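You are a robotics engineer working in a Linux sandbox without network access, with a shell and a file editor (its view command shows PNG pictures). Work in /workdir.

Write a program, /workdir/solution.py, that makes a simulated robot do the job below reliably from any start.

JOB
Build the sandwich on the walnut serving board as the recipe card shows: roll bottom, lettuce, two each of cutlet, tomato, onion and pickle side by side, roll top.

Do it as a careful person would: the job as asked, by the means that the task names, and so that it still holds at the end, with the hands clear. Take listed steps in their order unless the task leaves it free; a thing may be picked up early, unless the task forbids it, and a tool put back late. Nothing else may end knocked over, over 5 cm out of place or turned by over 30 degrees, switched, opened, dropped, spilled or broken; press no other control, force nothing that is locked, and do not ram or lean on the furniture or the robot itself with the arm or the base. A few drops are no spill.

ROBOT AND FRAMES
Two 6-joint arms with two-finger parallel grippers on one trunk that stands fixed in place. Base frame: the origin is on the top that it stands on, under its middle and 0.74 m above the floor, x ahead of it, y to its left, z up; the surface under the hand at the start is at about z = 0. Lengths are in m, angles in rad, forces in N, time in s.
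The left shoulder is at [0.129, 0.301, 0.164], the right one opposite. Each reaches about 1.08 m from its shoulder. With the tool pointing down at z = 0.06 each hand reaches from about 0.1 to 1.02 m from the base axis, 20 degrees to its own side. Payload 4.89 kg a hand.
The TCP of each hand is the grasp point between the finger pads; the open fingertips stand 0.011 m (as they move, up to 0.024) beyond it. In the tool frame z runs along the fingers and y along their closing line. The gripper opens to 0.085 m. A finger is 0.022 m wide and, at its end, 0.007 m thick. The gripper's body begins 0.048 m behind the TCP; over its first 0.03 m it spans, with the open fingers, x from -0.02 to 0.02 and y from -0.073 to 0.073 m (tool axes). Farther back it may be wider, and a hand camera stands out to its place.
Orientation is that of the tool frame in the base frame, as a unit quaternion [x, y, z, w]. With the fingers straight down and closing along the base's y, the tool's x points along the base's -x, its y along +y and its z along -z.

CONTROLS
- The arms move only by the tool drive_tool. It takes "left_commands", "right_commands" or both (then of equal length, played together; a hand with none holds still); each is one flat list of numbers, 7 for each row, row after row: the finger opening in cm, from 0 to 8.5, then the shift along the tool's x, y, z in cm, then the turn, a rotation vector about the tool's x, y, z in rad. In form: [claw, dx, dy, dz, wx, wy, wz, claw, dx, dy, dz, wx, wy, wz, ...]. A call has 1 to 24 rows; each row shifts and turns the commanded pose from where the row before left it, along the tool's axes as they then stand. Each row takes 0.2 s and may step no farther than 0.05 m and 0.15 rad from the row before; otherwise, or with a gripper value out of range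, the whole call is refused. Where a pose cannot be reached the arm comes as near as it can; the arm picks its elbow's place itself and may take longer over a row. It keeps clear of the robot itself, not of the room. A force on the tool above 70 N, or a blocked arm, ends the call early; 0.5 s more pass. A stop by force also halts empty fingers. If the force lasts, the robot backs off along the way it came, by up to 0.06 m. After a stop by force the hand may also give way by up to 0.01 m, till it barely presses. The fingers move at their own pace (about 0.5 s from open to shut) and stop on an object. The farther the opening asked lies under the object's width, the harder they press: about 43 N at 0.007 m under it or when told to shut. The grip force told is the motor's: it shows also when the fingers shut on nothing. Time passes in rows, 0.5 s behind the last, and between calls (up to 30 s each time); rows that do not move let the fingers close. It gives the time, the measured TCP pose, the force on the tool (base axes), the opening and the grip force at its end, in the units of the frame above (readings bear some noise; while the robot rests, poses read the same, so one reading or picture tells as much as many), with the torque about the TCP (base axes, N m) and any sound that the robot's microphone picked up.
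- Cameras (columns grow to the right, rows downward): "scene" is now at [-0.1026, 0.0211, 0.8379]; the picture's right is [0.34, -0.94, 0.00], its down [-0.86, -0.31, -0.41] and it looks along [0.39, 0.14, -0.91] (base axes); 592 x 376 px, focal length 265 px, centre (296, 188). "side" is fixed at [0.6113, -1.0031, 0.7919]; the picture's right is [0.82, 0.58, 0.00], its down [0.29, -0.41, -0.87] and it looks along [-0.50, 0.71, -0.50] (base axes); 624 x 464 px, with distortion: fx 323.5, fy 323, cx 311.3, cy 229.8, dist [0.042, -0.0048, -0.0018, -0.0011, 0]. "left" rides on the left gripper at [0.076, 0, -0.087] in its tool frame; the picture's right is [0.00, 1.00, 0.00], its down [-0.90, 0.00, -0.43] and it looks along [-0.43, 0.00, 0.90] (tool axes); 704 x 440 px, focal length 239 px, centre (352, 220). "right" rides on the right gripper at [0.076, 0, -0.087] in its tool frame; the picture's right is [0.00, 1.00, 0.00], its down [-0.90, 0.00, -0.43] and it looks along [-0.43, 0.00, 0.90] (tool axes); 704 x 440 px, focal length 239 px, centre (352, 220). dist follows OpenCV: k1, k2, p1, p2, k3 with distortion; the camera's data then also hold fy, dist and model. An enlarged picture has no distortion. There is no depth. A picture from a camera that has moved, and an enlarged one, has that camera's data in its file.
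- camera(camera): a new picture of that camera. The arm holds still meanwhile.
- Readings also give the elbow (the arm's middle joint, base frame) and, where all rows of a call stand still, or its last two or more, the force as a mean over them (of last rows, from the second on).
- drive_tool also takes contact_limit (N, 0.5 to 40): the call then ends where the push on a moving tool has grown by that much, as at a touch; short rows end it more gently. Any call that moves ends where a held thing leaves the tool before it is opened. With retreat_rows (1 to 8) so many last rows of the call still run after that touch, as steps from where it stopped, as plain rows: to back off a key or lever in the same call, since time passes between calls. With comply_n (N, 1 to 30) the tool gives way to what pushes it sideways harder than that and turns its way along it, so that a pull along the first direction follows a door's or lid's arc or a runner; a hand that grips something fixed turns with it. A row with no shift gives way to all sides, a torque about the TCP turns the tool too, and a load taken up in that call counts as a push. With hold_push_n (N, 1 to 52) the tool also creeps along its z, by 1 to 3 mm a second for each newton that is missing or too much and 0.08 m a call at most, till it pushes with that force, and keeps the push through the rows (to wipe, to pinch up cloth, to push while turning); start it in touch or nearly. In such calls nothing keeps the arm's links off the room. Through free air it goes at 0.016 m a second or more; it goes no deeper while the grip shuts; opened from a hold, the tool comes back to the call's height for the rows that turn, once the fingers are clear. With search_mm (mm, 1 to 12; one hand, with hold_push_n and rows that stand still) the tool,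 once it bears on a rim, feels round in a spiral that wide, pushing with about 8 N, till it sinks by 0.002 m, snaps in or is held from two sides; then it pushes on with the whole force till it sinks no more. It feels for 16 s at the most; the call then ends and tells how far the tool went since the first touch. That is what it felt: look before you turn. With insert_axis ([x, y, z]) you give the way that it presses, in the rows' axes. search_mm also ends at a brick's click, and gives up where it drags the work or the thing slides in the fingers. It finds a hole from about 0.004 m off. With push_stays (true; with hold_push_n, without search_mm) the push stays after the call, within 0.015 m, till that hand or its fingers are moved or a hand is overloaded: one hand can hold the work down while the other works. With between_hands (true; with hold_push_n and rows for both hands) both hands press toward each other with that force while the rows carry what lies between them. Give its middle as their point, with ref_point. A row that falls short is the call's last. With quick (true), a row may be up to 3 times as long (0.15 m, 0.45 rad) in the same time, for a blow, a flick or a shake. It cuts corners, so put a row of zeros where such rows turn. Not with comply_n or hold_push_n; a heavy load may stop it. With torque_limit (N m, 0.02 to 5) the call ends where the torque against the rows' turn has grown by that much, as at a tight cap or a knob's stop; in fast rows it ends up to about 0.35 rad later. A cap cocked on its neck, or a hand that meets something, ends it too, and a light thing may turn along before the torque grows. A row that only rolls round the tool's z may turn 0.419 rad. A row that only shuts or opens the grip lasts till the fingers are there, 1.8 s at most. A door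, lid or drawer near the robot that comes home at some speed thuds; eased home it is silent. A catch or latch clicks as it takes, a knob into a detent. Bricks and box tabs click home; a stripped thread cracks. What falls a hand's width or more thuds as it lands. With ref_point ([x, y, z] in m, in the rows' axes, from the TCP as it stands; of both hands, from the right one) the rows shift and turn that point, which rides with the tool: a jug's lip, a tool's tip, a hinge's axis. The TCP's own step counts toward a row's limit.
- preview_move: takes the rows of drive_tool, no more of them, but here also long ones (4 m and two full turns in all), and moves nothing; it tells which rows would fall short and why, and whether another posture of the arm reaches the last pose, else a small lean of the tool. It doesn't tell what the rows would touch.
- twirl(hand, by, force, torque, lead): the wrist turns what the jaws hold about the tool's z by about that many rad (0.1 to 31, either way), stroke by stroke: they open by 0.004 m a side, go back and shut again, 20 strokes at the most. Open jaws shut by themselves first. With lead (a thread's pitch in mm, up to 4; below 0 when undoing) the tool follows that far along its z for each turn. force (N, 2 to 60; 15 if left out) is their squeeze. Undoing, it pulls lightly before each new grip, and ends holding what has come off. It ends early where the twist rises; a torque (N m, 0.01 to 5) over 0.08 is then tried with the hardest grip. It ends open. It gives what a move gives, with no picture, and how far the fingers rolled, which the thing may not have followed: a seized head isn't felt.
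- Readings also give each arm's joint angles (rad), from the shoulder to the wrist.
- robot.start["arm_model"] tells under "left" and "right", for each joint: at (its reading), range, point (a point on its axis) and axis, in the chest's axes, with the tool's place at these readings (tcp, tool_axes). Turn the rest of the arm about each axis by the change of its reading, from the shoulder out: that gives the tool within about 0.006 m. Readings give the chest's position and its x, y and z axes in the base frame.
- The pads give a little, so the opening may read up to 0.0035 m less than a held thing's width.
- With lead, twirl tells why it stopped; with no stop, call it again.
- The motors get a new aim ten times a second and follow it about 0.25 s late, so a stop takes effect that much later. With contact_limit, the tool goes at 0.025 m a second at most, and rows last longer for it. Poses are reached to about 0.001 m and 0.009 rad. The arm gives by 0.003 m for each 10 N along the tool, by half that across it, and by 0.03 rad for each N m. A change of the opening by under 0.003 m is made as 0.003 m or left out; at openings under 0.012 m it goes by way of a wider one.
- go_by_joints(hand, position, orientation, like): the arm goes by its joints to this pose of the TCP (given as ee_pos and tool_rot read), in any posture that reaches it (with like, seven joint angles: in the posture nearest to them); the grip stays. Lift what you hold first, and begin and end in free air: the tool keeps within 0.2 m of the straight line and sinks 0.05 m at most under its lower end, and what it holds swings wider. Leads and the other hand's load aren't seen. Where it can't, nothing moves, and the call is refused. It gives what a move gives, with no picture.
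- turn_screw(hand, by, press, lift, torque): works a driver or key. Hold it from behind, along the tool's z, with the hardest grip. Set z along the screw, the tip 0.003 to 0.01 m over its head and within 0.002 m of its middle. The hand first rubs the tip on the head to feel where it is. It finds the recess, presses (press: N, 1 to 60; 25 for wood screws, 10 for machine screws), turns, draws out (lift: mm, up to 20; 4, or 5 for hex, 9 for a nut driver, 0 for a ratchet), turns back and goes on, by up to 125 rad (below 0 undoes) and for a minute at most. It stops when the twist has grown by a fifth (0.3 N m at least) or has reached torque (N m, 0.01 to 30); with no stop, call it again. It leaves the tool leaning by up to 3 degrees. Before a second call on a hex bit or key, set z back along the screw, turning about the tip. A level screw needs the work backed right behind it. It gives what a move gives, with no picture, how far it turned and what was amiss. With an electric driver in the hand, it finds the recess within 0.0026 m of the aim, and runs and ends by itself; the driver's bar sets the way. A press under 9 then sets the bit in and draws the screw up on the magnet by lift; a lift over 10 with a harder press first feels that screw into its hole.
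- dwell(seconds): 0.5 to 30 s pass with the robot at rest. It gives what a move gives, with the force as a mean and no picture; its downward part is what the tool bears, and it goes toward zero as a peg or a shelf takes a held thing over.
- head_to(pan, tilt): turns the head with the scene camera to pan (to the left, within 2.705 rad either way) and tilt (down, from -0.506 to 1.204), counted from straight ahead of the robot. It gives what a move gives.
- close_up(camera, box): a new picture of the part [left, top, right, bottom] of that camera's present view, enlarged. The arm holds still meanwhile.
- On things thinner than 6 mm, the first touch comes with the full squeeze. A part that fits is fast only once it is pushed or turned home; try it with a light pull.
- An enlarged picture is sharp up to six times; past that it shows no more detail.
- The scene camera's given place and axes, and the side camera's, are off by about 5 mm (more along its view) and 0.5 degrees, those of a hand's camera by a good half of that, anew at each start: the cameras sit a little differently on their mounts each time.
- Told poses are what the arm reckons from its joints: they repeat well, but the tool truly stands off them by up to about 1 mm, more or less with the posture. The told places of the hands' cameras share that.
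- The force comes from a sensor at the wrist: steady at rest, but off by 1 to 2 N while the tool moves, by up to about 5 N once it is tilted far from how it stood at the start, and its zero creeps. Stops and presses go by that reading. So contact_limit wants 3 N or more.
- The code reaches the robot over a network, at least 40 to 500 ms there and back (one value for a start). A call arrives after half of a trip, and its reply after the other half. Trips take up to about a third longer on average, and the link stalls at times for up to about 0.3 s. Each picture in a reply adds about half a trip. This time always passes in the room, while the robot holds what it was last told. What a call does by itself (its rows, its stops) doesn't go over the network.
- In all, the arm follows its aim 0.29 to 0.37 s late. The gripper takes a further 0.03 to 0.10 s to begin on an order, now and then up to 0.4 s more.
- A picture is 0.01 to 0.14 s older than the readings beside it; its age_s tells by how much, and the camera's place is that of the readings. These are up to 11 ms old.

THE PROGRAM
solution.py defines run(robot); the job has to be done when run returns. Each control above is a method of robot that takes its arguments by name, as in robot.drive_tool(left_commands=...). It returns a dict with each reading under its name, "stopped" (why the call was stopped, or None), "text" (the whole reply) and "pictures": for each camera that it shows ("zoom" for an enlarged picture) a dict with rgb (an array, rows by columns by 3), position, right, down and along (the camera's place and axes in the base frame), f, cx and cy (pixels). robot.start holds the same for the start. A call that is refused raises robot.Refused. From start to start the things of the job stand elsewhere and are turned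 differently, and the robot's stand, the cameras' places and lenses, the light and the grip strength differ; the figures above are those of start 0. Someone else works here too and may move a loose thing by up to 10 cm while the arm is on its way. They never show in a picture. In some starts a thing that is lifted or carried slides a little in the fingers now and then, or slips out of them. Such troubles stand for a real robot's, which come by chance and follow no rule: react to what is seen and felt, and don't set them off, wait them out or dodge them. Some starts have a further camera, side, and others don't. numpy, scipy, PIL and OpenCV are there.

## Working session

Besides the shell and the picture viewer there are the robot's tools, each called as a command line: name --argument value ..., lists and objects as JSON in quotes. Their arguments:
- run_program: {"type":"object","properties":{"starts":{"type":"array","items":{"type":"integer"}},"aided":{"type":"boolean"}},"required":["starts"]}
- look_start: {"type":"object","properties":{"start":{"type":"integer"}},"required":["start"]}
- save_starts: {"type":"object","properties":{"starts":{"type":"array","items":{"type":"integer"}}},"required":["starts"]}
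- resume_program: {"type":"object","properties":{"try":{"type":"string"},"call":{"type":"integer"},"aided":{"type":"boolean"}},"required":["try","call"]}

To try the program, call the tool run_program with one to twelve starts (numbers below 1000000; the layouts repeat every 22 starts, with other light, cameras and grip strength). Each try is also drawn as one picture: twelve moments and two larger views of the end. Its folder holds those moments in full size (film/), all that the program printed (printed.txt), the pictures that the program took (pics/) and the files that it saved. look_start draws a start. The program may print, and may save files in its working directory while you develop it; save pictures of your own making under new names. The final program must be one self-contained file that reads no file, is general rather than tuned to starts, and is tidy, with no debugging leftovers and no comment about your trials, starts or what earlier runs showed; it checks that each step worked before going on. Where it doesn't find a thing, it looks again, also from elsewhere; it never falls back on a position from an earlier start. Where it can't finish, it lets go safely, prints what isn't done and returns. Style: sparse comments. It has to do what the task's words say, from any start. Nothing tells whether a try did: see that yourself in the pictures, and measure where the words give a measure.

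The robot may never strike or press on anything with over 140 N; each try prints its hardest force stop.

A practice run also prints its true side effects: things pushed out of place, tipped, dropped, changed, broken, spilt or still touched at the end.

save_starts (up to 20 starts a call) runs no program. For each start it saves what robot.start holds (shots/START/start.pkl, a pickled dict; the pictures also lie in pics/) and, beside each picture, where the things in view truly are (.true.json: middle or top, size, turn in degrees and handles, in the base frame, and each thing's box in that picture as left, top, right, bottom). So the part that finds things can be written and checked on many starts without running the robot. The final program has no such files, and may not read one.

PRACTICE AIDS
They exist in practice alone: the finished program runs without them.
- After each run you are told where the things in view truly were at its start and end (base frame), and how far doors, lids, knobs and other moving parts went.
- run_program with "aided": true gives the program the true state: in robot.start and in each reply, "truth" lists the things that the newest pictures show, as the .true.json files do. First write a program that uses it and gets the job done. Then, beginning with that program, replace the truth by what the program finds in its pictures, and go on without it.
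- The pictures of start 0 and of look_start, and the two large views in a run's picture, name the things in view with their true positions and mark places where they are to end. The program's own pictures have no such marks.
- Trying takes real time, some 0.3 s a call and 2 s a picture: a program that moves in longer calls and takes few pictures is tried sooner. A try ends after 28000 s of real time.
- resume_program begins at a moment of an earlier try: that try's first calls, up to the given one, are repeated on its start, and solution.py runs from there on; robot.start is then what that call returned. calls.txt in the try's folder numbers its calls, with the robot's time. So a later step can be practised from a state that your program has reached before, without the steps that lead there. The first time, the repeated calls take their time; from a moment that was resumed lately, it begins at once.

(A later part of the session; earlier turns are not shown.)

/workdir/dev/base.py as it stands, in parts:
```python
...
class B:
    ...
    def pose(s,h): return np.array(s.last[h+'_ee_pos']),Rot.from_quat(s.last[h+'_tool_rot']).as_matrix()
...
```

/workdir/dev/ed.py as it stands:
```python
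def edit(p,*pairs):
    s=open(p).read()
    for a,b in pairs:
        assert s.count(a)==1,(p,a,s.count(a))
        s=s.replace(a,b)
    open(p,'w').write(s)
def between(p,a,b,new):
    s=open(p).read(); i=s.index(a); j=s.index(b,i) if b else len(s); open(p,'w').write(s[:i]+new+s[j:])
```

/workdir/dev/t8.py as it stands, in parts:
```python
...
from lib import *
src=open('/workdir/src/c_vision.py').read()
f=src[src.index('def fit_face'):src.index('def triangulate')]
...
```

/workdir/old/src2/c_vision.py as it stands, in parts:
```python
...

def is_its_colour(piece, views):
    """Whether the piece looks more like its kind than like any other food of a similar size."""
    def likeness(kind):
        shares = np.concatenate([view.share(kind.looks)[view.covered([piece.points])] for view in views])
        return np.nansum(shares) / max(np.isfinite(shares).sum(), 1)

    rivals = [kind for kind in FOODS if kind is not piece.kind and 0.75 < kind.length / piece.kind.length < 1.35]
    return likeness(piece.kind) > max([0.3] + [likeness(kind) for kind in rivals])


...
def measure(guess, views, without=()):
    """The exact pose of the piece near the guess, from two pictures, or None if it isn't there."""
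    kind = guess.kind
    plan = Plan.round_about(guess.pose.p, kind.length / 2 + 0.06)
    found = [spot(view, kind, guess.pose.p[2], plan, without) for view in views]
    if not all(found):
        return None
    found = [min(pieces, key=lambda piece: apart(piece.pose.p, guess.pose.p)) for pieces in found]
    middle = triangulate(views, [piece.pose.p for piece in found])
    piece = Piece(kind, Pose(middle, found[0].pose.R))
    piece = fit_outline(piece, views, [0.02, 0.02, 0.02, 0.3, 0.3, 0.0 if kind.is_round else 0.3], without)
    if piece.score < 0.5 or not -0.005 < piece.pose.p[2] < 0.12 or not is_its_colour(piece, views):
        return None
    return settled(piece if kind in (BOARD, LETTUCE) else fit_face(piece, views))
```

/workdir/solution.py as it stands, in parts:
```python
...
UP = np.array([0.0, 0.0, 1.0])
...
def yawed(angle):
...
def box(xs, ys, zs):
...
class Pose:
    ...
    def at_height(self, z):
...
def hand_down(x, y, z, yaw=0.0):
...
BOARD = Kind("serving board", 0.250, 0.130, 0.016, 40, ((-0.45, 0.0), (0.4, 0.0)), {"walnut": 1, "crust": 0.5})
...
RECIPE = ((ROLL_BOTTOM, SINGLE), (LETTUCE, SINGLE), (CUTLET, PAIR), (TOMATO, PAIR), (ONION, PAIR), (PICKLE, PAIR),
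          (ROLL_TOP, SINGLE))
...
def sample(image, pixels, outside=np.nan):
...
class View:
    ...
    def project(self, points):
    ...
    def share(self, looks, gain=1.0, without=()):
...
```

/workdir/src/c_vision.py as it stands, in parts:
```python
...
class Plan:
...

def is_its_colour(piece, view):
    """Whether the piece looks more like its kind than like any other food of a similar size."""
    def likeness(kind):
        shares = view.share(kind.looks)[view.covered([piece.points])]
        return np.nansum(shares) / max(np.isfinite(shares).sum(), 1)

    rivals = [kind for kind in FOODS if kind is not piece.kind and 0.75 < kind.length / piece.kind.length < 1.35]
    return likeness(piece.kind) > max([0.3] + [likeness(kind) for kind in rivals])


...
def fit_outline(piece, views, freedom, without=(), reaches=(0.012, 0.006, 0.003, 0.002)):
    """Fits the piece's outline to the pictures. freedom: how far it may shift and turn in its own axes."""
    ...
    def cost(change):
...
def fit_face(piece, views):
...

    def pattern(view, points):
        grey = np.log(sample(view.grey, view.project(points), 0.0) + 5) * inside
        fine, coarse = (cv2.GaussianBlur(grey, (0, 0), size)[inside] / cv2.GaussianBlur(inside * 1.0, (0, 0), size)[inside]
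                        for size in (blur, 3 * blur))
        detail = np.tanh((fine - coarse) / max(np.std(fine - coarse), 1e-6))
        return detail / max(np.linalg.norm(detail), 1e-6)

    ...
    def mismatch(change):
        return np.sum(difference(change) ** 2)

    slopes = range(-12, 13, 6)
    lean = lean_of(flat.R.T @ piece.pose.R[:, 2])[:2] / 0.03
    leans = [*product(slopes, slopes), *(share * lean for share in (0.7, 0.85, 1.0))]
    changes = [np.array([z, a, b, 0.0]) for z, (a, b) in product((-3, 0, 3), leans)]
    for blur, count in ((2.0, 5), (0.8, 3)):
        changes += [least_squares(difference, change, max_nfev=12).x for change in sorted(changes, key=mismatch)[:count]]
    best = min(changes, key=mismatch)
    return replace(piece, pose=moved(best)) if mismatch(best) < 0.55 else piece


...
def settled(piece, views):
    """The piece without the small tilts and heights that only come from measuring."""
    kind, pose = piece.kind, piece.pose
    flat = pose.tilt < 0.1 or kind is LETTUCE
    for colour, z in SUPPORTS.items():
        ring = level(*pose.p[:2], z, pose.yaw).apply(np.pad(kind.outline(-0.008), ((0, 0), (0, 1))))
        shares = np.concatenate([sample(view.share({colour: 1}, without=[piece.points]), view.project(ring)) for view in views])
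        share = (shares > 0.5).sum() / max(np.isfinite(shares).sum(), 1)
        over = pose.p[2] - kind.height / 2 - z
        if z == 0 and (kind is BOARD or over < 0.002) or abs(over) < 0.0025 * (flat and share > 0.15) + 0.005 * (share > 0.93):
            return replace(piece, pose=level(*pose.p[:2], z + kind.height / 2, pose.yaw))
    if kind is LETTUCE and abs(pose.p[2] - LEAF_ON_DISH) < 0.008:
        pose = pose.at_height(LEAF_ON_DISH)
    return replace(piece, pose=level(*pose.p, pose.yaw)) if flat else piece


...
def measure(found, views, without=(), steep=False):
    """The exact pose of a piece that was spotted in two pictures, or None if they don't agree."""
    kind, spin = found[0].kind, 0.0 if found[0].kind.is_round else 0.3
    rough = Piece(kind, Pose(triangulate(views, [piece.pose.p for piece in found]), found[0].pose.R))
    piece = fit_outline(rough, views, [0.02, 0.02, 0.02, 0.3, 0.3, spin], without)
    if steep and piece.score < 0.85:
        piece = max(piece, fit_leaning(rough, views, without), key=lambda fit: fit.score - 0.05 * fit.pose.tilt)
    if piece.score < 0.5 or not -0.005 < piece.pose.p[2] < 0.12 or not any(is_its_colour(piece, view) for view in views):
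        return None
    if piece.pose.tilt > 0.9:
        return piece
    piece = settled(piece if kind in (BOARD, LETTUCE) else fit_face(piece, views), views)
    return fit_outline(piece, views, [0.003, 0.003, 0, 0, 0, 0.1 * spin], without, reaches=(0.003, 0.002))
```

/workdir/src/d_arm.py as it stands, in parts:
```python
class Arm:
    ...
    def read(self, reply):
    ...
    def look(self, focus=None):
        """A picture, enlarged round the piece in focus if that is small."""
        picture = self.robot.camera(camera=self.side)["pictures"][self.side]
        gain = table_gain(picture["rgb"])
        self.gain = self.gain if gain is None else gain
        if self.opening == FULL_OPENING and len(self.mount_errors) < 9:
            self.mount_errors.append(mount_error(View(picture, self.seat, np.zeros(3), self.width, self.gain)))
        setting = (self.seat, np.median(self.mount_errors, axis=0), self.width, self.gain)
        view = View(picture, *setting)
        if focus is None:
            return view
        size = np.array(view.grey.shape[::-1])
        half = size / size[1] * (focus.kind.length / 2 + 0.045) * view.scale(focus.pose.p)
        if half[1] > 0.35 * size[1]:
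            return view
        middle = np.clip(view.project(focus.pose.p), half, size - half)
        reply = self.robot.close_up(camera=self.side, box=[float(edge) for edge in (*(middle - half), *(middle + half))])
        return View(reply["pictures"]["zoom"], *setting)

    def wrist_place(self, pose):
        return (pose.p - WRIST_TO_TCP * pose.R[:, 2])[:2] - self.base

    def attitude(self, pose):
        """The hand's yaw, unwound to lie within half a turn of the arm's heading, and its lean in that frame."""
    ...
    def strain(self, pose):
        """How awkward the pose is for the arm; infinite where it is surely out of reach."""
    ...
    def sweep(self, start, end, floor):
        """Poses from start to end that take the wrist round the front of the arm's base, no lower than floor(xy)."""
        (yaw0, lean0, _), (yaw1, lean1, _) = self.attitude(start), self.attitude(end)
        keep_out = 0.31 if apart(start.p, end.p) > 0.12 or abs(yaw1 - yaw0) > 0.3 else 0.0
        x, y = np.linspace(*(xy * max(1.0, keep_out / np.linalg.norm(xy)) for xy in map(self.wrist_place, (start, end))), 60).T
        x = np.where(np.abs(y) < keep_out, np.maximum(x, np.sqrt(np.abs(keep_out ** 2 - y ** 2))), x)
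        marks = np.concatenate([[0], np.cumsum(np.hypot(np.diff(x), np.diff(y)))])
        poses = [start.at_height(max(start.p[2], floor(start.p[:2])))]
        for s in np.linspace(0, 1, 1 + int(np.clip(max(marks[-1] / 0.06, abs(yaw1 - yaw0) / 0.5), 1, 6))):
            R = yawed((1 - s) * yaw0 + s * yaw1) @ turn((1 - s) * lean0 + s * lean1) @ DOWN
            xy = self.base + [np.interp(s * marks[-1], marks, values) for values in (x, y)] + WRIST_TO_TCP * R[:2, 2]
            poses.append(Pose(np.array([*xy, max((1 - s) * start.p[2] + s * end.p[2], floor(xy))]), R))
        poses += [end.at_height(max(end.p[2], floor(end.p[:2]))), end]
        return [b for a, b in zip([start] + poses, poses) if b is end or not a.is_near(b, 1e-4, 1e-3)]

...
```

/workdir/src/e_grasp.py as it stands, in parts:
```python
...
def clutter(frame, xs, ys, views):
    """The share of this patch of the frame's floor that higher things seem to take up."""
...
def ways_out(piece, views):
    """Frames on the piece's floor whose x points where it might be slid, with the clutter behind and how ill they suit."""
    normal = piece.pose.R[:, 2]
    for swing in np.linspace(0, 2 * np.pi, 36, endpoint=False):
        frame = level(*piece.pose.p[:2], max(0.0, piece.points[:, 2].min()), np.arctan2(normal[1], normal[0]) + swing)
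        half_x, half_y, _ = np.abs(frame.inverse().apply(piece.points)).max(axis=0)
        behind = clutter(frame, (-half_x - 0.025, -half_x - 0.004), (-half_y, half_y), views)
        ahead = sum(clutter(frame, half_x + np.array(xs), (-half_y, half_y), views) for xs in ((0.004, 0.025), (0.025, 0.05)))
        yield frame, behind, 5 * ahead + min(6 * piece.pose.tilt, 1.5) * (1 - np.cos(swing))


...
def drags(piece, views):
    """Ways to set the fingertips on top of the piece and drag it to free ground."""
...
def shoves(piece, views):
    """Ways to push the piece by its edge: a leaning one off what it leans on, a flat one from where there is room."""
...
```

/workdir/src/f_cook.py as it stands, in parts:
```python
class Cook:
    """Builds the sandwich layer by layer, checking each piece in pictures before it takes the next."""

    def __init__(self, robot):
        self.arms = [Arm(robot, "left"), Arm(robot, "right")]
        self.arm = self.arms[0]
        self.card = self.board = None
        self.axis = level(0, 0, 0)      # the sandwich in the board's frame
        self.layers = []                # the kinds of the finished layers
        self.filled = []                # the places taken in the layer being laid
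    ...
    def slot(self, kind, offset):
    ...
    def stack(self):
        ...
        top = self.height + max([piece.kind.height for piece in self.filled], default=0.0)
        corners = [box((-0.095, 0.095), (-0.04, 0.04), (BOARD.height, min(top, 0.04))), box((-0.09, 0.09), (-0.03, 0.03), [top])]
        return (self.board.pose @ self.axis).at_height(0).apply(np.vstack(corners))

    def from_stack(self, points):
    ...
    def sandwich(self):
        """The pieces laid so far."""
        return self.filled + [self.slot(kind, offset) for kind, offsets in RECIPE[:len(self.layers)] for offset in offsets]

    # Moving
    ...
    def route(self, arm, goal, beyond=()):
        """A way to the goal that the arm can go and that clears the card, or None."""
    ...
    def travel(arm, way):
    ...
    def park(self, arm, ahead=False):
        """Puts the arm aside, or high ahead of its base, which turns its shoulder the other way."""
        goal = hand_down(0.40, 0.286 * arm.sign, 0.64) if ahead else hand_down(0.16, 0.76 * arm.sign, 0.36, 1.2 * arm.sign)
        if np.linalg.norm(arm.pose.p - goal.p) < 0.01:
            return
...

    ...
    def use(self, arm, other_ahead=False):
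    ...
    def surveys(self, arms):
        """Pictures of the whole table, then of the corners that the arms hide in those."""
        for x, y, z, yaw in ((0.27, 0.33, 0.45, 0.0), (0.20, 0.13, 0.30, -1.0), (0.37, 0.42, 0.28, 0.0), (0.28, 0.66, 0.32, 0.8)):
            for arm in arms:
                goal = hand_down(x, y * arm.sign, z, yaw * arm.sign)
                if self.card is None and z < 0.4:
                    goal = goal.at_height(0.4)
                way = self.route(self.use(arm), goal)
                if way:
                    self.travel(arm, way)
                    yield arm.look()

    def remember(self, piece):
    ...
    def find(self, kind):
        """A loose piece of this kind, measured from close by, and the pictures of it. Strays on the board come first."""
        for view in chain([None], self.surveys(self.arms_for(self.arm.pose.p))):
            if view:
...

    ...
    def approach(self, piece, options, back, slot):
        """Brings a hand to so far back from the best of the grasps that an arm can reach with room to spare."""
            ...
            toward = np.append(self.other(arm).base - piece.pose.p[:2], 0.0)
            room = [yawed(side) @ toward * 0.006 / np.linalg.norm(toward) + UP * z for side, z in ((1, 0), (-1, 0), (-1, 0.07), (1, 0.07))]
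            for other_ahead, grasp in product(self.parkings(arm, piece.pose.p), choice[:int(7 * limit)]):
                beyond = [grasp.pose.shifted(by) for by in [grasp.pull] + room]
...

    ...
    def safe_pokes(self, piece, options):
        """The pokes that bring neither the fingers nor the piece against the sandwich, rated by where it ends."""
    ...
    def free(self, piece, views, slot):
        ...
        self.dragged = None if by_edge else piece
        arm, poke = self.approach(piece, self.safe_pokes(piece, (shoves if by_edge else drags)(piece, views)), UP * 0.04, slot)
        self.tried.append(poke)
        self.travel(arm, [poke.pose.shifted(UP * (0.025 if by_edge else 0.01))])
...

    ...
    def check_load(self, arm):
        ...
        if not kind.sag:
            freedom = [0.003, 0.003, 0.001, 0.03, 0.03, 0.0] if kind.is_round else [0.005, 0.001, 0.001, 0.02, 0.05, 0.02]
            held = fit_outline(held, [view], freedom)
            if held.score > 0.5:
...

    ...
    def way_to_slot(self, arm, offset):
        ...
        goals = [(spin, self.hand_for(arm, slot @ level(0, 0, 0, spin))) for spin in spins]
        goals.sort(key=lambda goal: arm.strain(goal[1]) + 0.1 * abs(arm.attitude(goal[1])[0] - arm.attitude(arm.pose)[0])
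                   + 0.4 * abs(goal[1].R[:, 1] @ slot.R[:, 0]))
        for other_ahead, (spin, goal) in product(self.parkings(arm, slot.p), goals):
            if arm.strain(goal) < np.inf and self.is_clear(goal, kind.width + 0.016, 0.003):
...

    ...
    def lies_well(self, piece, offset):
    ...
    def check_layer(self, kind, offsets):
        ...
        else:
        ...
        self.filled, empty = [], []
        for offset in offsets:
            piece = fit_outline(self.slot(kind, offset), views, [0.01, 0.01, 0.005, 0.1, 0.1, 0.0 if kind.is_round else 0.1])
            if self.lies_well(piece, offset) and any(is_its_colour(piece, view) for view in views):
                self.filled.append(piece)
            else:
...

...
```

```bash
cd /workdir; python3 - <<'EOF'
exec(open('dev/ed.py').read())
edit('src/c_vision.py',
("""        fine, coarse = (cv2.GaussianBlur(grey, (0, 0), size)[inside] / cv2.GaussianBlur(inside * 1.0, (0, 0), size)[inside]
                        for size in (blur, 3 * blur))
        detail = np.tanh((fine - coarse) / max(np.std(fine - coarse), 1e-6))
""","""        detail = smoothed(grey, blur) - smoothed(grey, 3 * blur)
        detail = np.tanh(detail / max(np.std(detail), 1e-6))
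"""),
("""    def pattern(view, points):
""","""    def smoothed(grey, size):
        return cv2.GaussianBlur(grey, (0, 0), size)[inside] / cv2.GaussianBlur(inside * 1.0, (0, 0), size)[inside]

    def pattern(view, points):
"""),
("""        changes += [least_squares(difference, change, max_nfev=12).x for change in sorted(changes, key=mismatch)[:count]]
""","""        changes += [least_squares(difference, start, max_nfev=12).x for start in sorted(changes, key=mismatch)[:count]]
"""),
("""        shares = np.concatenate([sample(view.share({colour: 1}, without=[piece.points]), view.project(ring)) for view in views])
""","""        shares = np.concatenate([sample(view.share({colour: 1}, without=[piece.points]), view.project(ring))
                                 for view in views])
"""),
("""        if z == 0 and (kind is BOARD or over < 0.002) or abs(over) < 0.0025 * (flat and share > 0.15) + 0.005 * (share > 0.93):
""","""        slack = 0.0025 * (flat and share > 0.15) + 0.005 * (share > 0.93)
        if abs(over) < slack or z == 0 and (kind is BOARD or over < 0.002):
"""),
("""    if piece.score < 0.5 or not -0.005 < piece.pose.p[2] < 0.12 or not any(is_its_colour(piece, view) for view in views):
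""","""    if piece.score < 0.5 or not -0.005 < piece.pose.p[2] < 0.12 or not is_its_colour(piece, views):
"""),
('''def is_its_colour(piece, view):
    """Whether the piece looks more like its kind than like any other food of a similar size."""
    def likeness(kind):
''','''def is_its_colour(piece, views):
    """Whether a picture shows the piece more like its kind than like any other food of a similar size."""
    def likeness(kind, view):
'''),
("""    return likeness(piece.kind) > max([0.3] + [likeness(kind) for kind in rivals])
""","""    return any(likeness(piece.kind, view) > max([0.3] + [likeness(kind, view) for kind in rivals]) for view in views)
"""))
edit('src/d_arm.py',
("""        reply = self.robot.close_up(camera=self.side, box=[float(edge) for edge in (*(middle - half), *(middle + half))])
""","""        reply = self.robot.close_up(camera=self.side, box=np.append(middle - half, middle + half).tolist())
"""),
("""        x, y = np.linspace(*(xy * max(1.0, keep_out / np.linalg.norm(xy)) for xy in map(self.wrist_place, (start, end))), 60).T
""","""        ends = [xy * max(1.0, keep_out / np.linalg.norm(xy)) for xy in map(self.wrist_place, (start, end))]
        x, y = np.linspace(*ends, 60).T
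"""))
edit('src/e_grasp.py',
('''    """Frames on the piece's floor whose x points where it might be slid, with the clutter behind and how ill they suit."""
''','''    """Frames on the piece's floor whose x points where it might be slid, with the clutter behind and their cost."""
'''),
("""        behind = clutter(frame, (-half_x - 0.025, -half_x - 0.004), (-half_y, half_y), views)
        ahead = sum(clutter(frame, half_x + np.array(xs), (-half_y, half_y), views) for xs in ((0.004, 0.025), (0.025, 0.05)))
        yield frame, behind, 5 * ahead + min(6 * piece.pose.tilt, 1.5) * (1 - np.cos(swing))
""","""        strips = half_x + np.array([(0.004, 0.025), (0.025, 0.05)])
        behind, near, far = (clutter(frame, xs, (-half_y, half_y), views) for xs in (-strips[0], *strips))
        yield frame, behind, 5 * (near + far) + min(6 * piece.pose.tilt, 1.5) * (1 - np.cos(swing))
"""))
edit('src/f_cook.py',
("""        corners = [box((-0.095, 0.095), (-0.04, 0.04), (BOARD.height, min(top, 0.04))), box((-0.09, 0.09), (-0.03, 0.03), [top])]
""","""        corners = [box((-0.095, 0.095), (-0.04, 0.04), (BOARD.height, min(top, 0.04))),
                   box((-0.09, 0.09), (-0.03, 0.03), [top])]
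"""),
("""        return self.filled + [self.slot(kind, offset) for kind, offsets in RECIPE[:len(self.layers)] for offset in offsets]
""","""        return self.filled + [self.slot(kind, offset) for kind in self.layers for offset in dict(RECIPE)[kind]]
"""),
("""        goal = hand_down(0.40, 0.286 * arm.sign, 0.64) if ahead else hand_down(0.16, 0.76 * arm.sign, 0.36, 1.2 * arm.sign)
""","""        goal = arm.on_its_side(0.40, 0.286, 0.64, 0.0) if ahead else arm.on_its_side(0.16, 0.76, 0.36, 1.2)
"""),
("""        for x, y, z, yaw in ((0.27, 0.33, 0.45, 0.0), (0.20, 0.13, 0.30, -1.0), (0.37, 0.42, 0.28, 0.0), (0.28, 0.66, 0.32, 0.8)):
            for arm in arms:
                goal = hand_down(x, y * arm.sign, z, yaw * arm.sign)
                if self.card is None and z < 0.4:
                    goal = goal.at_height(0.4)
                way = self.route(self.use(arm), goal)
                if way:
                    self.travel(arm, way)
                    yield arm.look()
""","""        for (x, y, z, yaw), arm in product(LOOKOUTS, arms):
            way = self.route(self.use(arm), arm.on_its_side(x, y, z if self.card else max(z, 0.4), yaw))
            if way:
                self.travel(arm, way)
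                yield arm.look()
"""),
("class Cook:\n","LOOKOUTS = ((0.27, 0.33, 0.45, 0.0), (0.20, 0.13, 0.30, -1.0), (0.37, 0.42, 0.28, 0.0), (0.28, 0.66, 0.32, 0.8))\n\n\nclass Cook:\n"),
('''        """A loose piece of this kind, measured from close by, and the pictures of it. Strays on the board come first."""
''','''        """A loose piece of this kind, measured from close by, and its pictures. Strays on the board come first."""
'''),
("""            room = [yawed(side) @ toward * 0.006 / np.linalg.norm(toward) + UP * z for side, z in ((1, 0), (-1, 0), (-1, 0.07), (1, 0.07))]
""","""            toward *= 0.006 / np.linalg.norm(toward)
            room = [yawed(side) @ toward + UP * z for side, z in ((1, 0), (-1, 0), (-1, 0.07), (1, 0.07))]
"""),
("""        arm, poke = self.approach(piece, self.safe_pokes(piece, (shoves if by_edge else drags)(piece, views)), UP * 0.04, slot)
""","""        options = self.safe_pokes(piece, shoves(piece, views) if by_edge else drags(piece, views))
        arm, poke = self.approach(piece, options, UP * 0.04, slot)
"""),
("""            freedom = [0.003, 0.003, 0.001, 0.03, 0.03, 0.0] if kind.is_round else [0.005, 0.001, 0.001, 0.02, 0.05, 0.02]
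""","""            freedom = [0.003, 0.003, 0.001, 0.03, 0.03, 0] if kind.is_round else [0.005, 0.001, 0.001, 0.02, 0.05, 0.02]
"""),
("""        goals.sort(key=lambda goal: arm.strain(goal[1]) + 0.1 * abs(arm.attitude(goal[1])[0] - arm.attitude(arm.pose)[0])
                   + 0.4 * abs(goal[1].R[:, 1] @ slot.R[:, 0]))
""","""        yaw = arm.attitude(arm.pose)[0]
        goals.sort(key=lambda goal: arm.strain(goal[1]) + 0.1 * abs(arm.attitude(goal[1])[0] - yaw)
                   + 0.4 * abs(goal[1].R[:, 1] @ slot.R[:, 0]))
"""),
("""        for offset in offsets:
            piece = fit_outline(self.slot(kind, offset), views, [0.01, 0.01, 0.005, 0.1, 0.1, 0.0 if kind.is_round else 0.1])
            if self.lies_well(piece, offset) and any(is_its_colour(piece, view) for view in views):
""","""        freedom = [0.01, 0.01, 0.005, 0.1, 0.1, 0.0 if kind.is_round else 0.1]
        for offset in offsets:
            piece = fit_outline(self.slot(kind, offset), views, freedom)
            if self.lies_well(piece, offset) and is_its_colour(piece, views):
"""))
edit('src/d_arm.py',("""    def wrist_place(self, pose):
""",'''    def on_its_side(self, x, y, z, yaw):
        """A pose given for the left hand, mirrored for the right one."""
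        return hand_down(x, y * self.sign, z, yaw * self.sign)

    def wrist_place(self, pose):
'''))
EOF
dev/mk.sh; awk 'length>120 {print FILENAME":"FNR": "length": "$0}' src/*.py; python3 -m pyflakes solution.py 2>&1 | head; python3 -c "import ast;ast.parse(open('solution.py').read())"; grep -n "is_its_colour" solution.py; cat dev/mk.sh; grep -n -B3 -A2 "^LOOKOUTS\|^DRAG\|^class Arm\|^TABLE_COLOUR\|^TINT" solution.py
```

```text
1460 solution.py
python3.13: No module named pyflakes
450:def is_its_colour(piece, views):
595:    if piece.score < 0.5 or not -0.005 < piece.pose.p[2] < 0.12 or not is_its_colour(piece, views):
1380:            if self.lies_well(piece, offset) and is_its_colour(piece, views):
#!/bin/sh
cd /workdir; cat src/[a-z]_*.py $@ > solution.py; python3 -m pyflakes solution.py 2>/dev/null; python3 -c "import solution"; wc -l solution.py
190-          (ROLL_TOP, SINGLE))
191-FLOORS = {kind: BOARD.height + sum(below.height for below, _ in RECIPE[:i]) for i, (kind, _) in enumerate(RECIPE)}
192-
193:TINT_SPREAD = np.array([0.075, 0.04, 0.15], np.float32)
194-PALETTE = {
195-    "table": [(74, 87, 78), (94, 109, 97), (105, 124, 114), (121, 138, 124)],
--
204-    "onion": [(55, 42, 51), (73, 38, 64), (126, 90, 119), (179, 160, 179), (231, 216, 235)],
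205-    "pickle": [(54, 64, 41), (129, 138, 63), (154, 158, 88), (187, 187, 135), (185, 192, 160)],
206-}
207:TABLE_COLOUR = np.array([99.0, 114.0, 103.0], np.float32)
208-
209-
--
600-    return fit_outline(piece, views, [0.003, 0.003, 0, 0, 0, 0.1 * spin], without, reaches=(0.003, 0.002))
601-
602-
603:class Arm:
604-    """One arm with its gripper and its camera."""
605-
--
796-        raise Trouble(f"the fingers didn't get hold of the {kind.name}")
797-
798-
799:DRAG, SHOVE = 0.035, 0.052
800-LEAST_SPARE = 0.006
801-PITCHES = np.radians([0, 8, -8, 16, -16, 24, -24, 32, -32, 40, -40])
--
893-        for aside in (-0.006, 0.0, 0.006):
894-            yield from pokes(tip @ level(0, aside, 0), (0, np.pi), cost + 0.3 + 50 * abs(aside), SHOVE, 0.004)
895-
896:LOOKOUTS = ((0.27, 0.33, 0.45, 0.0), (0.20, 0.13, 0.30, -1.0), (0.37, 0.42, 0.28, 0.0), (0.28, 0.66, 0.32, 0.8))
897-
898-
```

```bash
cd /workdir; echo >> src/e_grasp.py; dev/mk.sh; rm -f log.txt log.pkl; cp solution.py old/clean_048.py; rm -rf old/src8; cp -r src old/src8
```

```text
1461 solution.py
```

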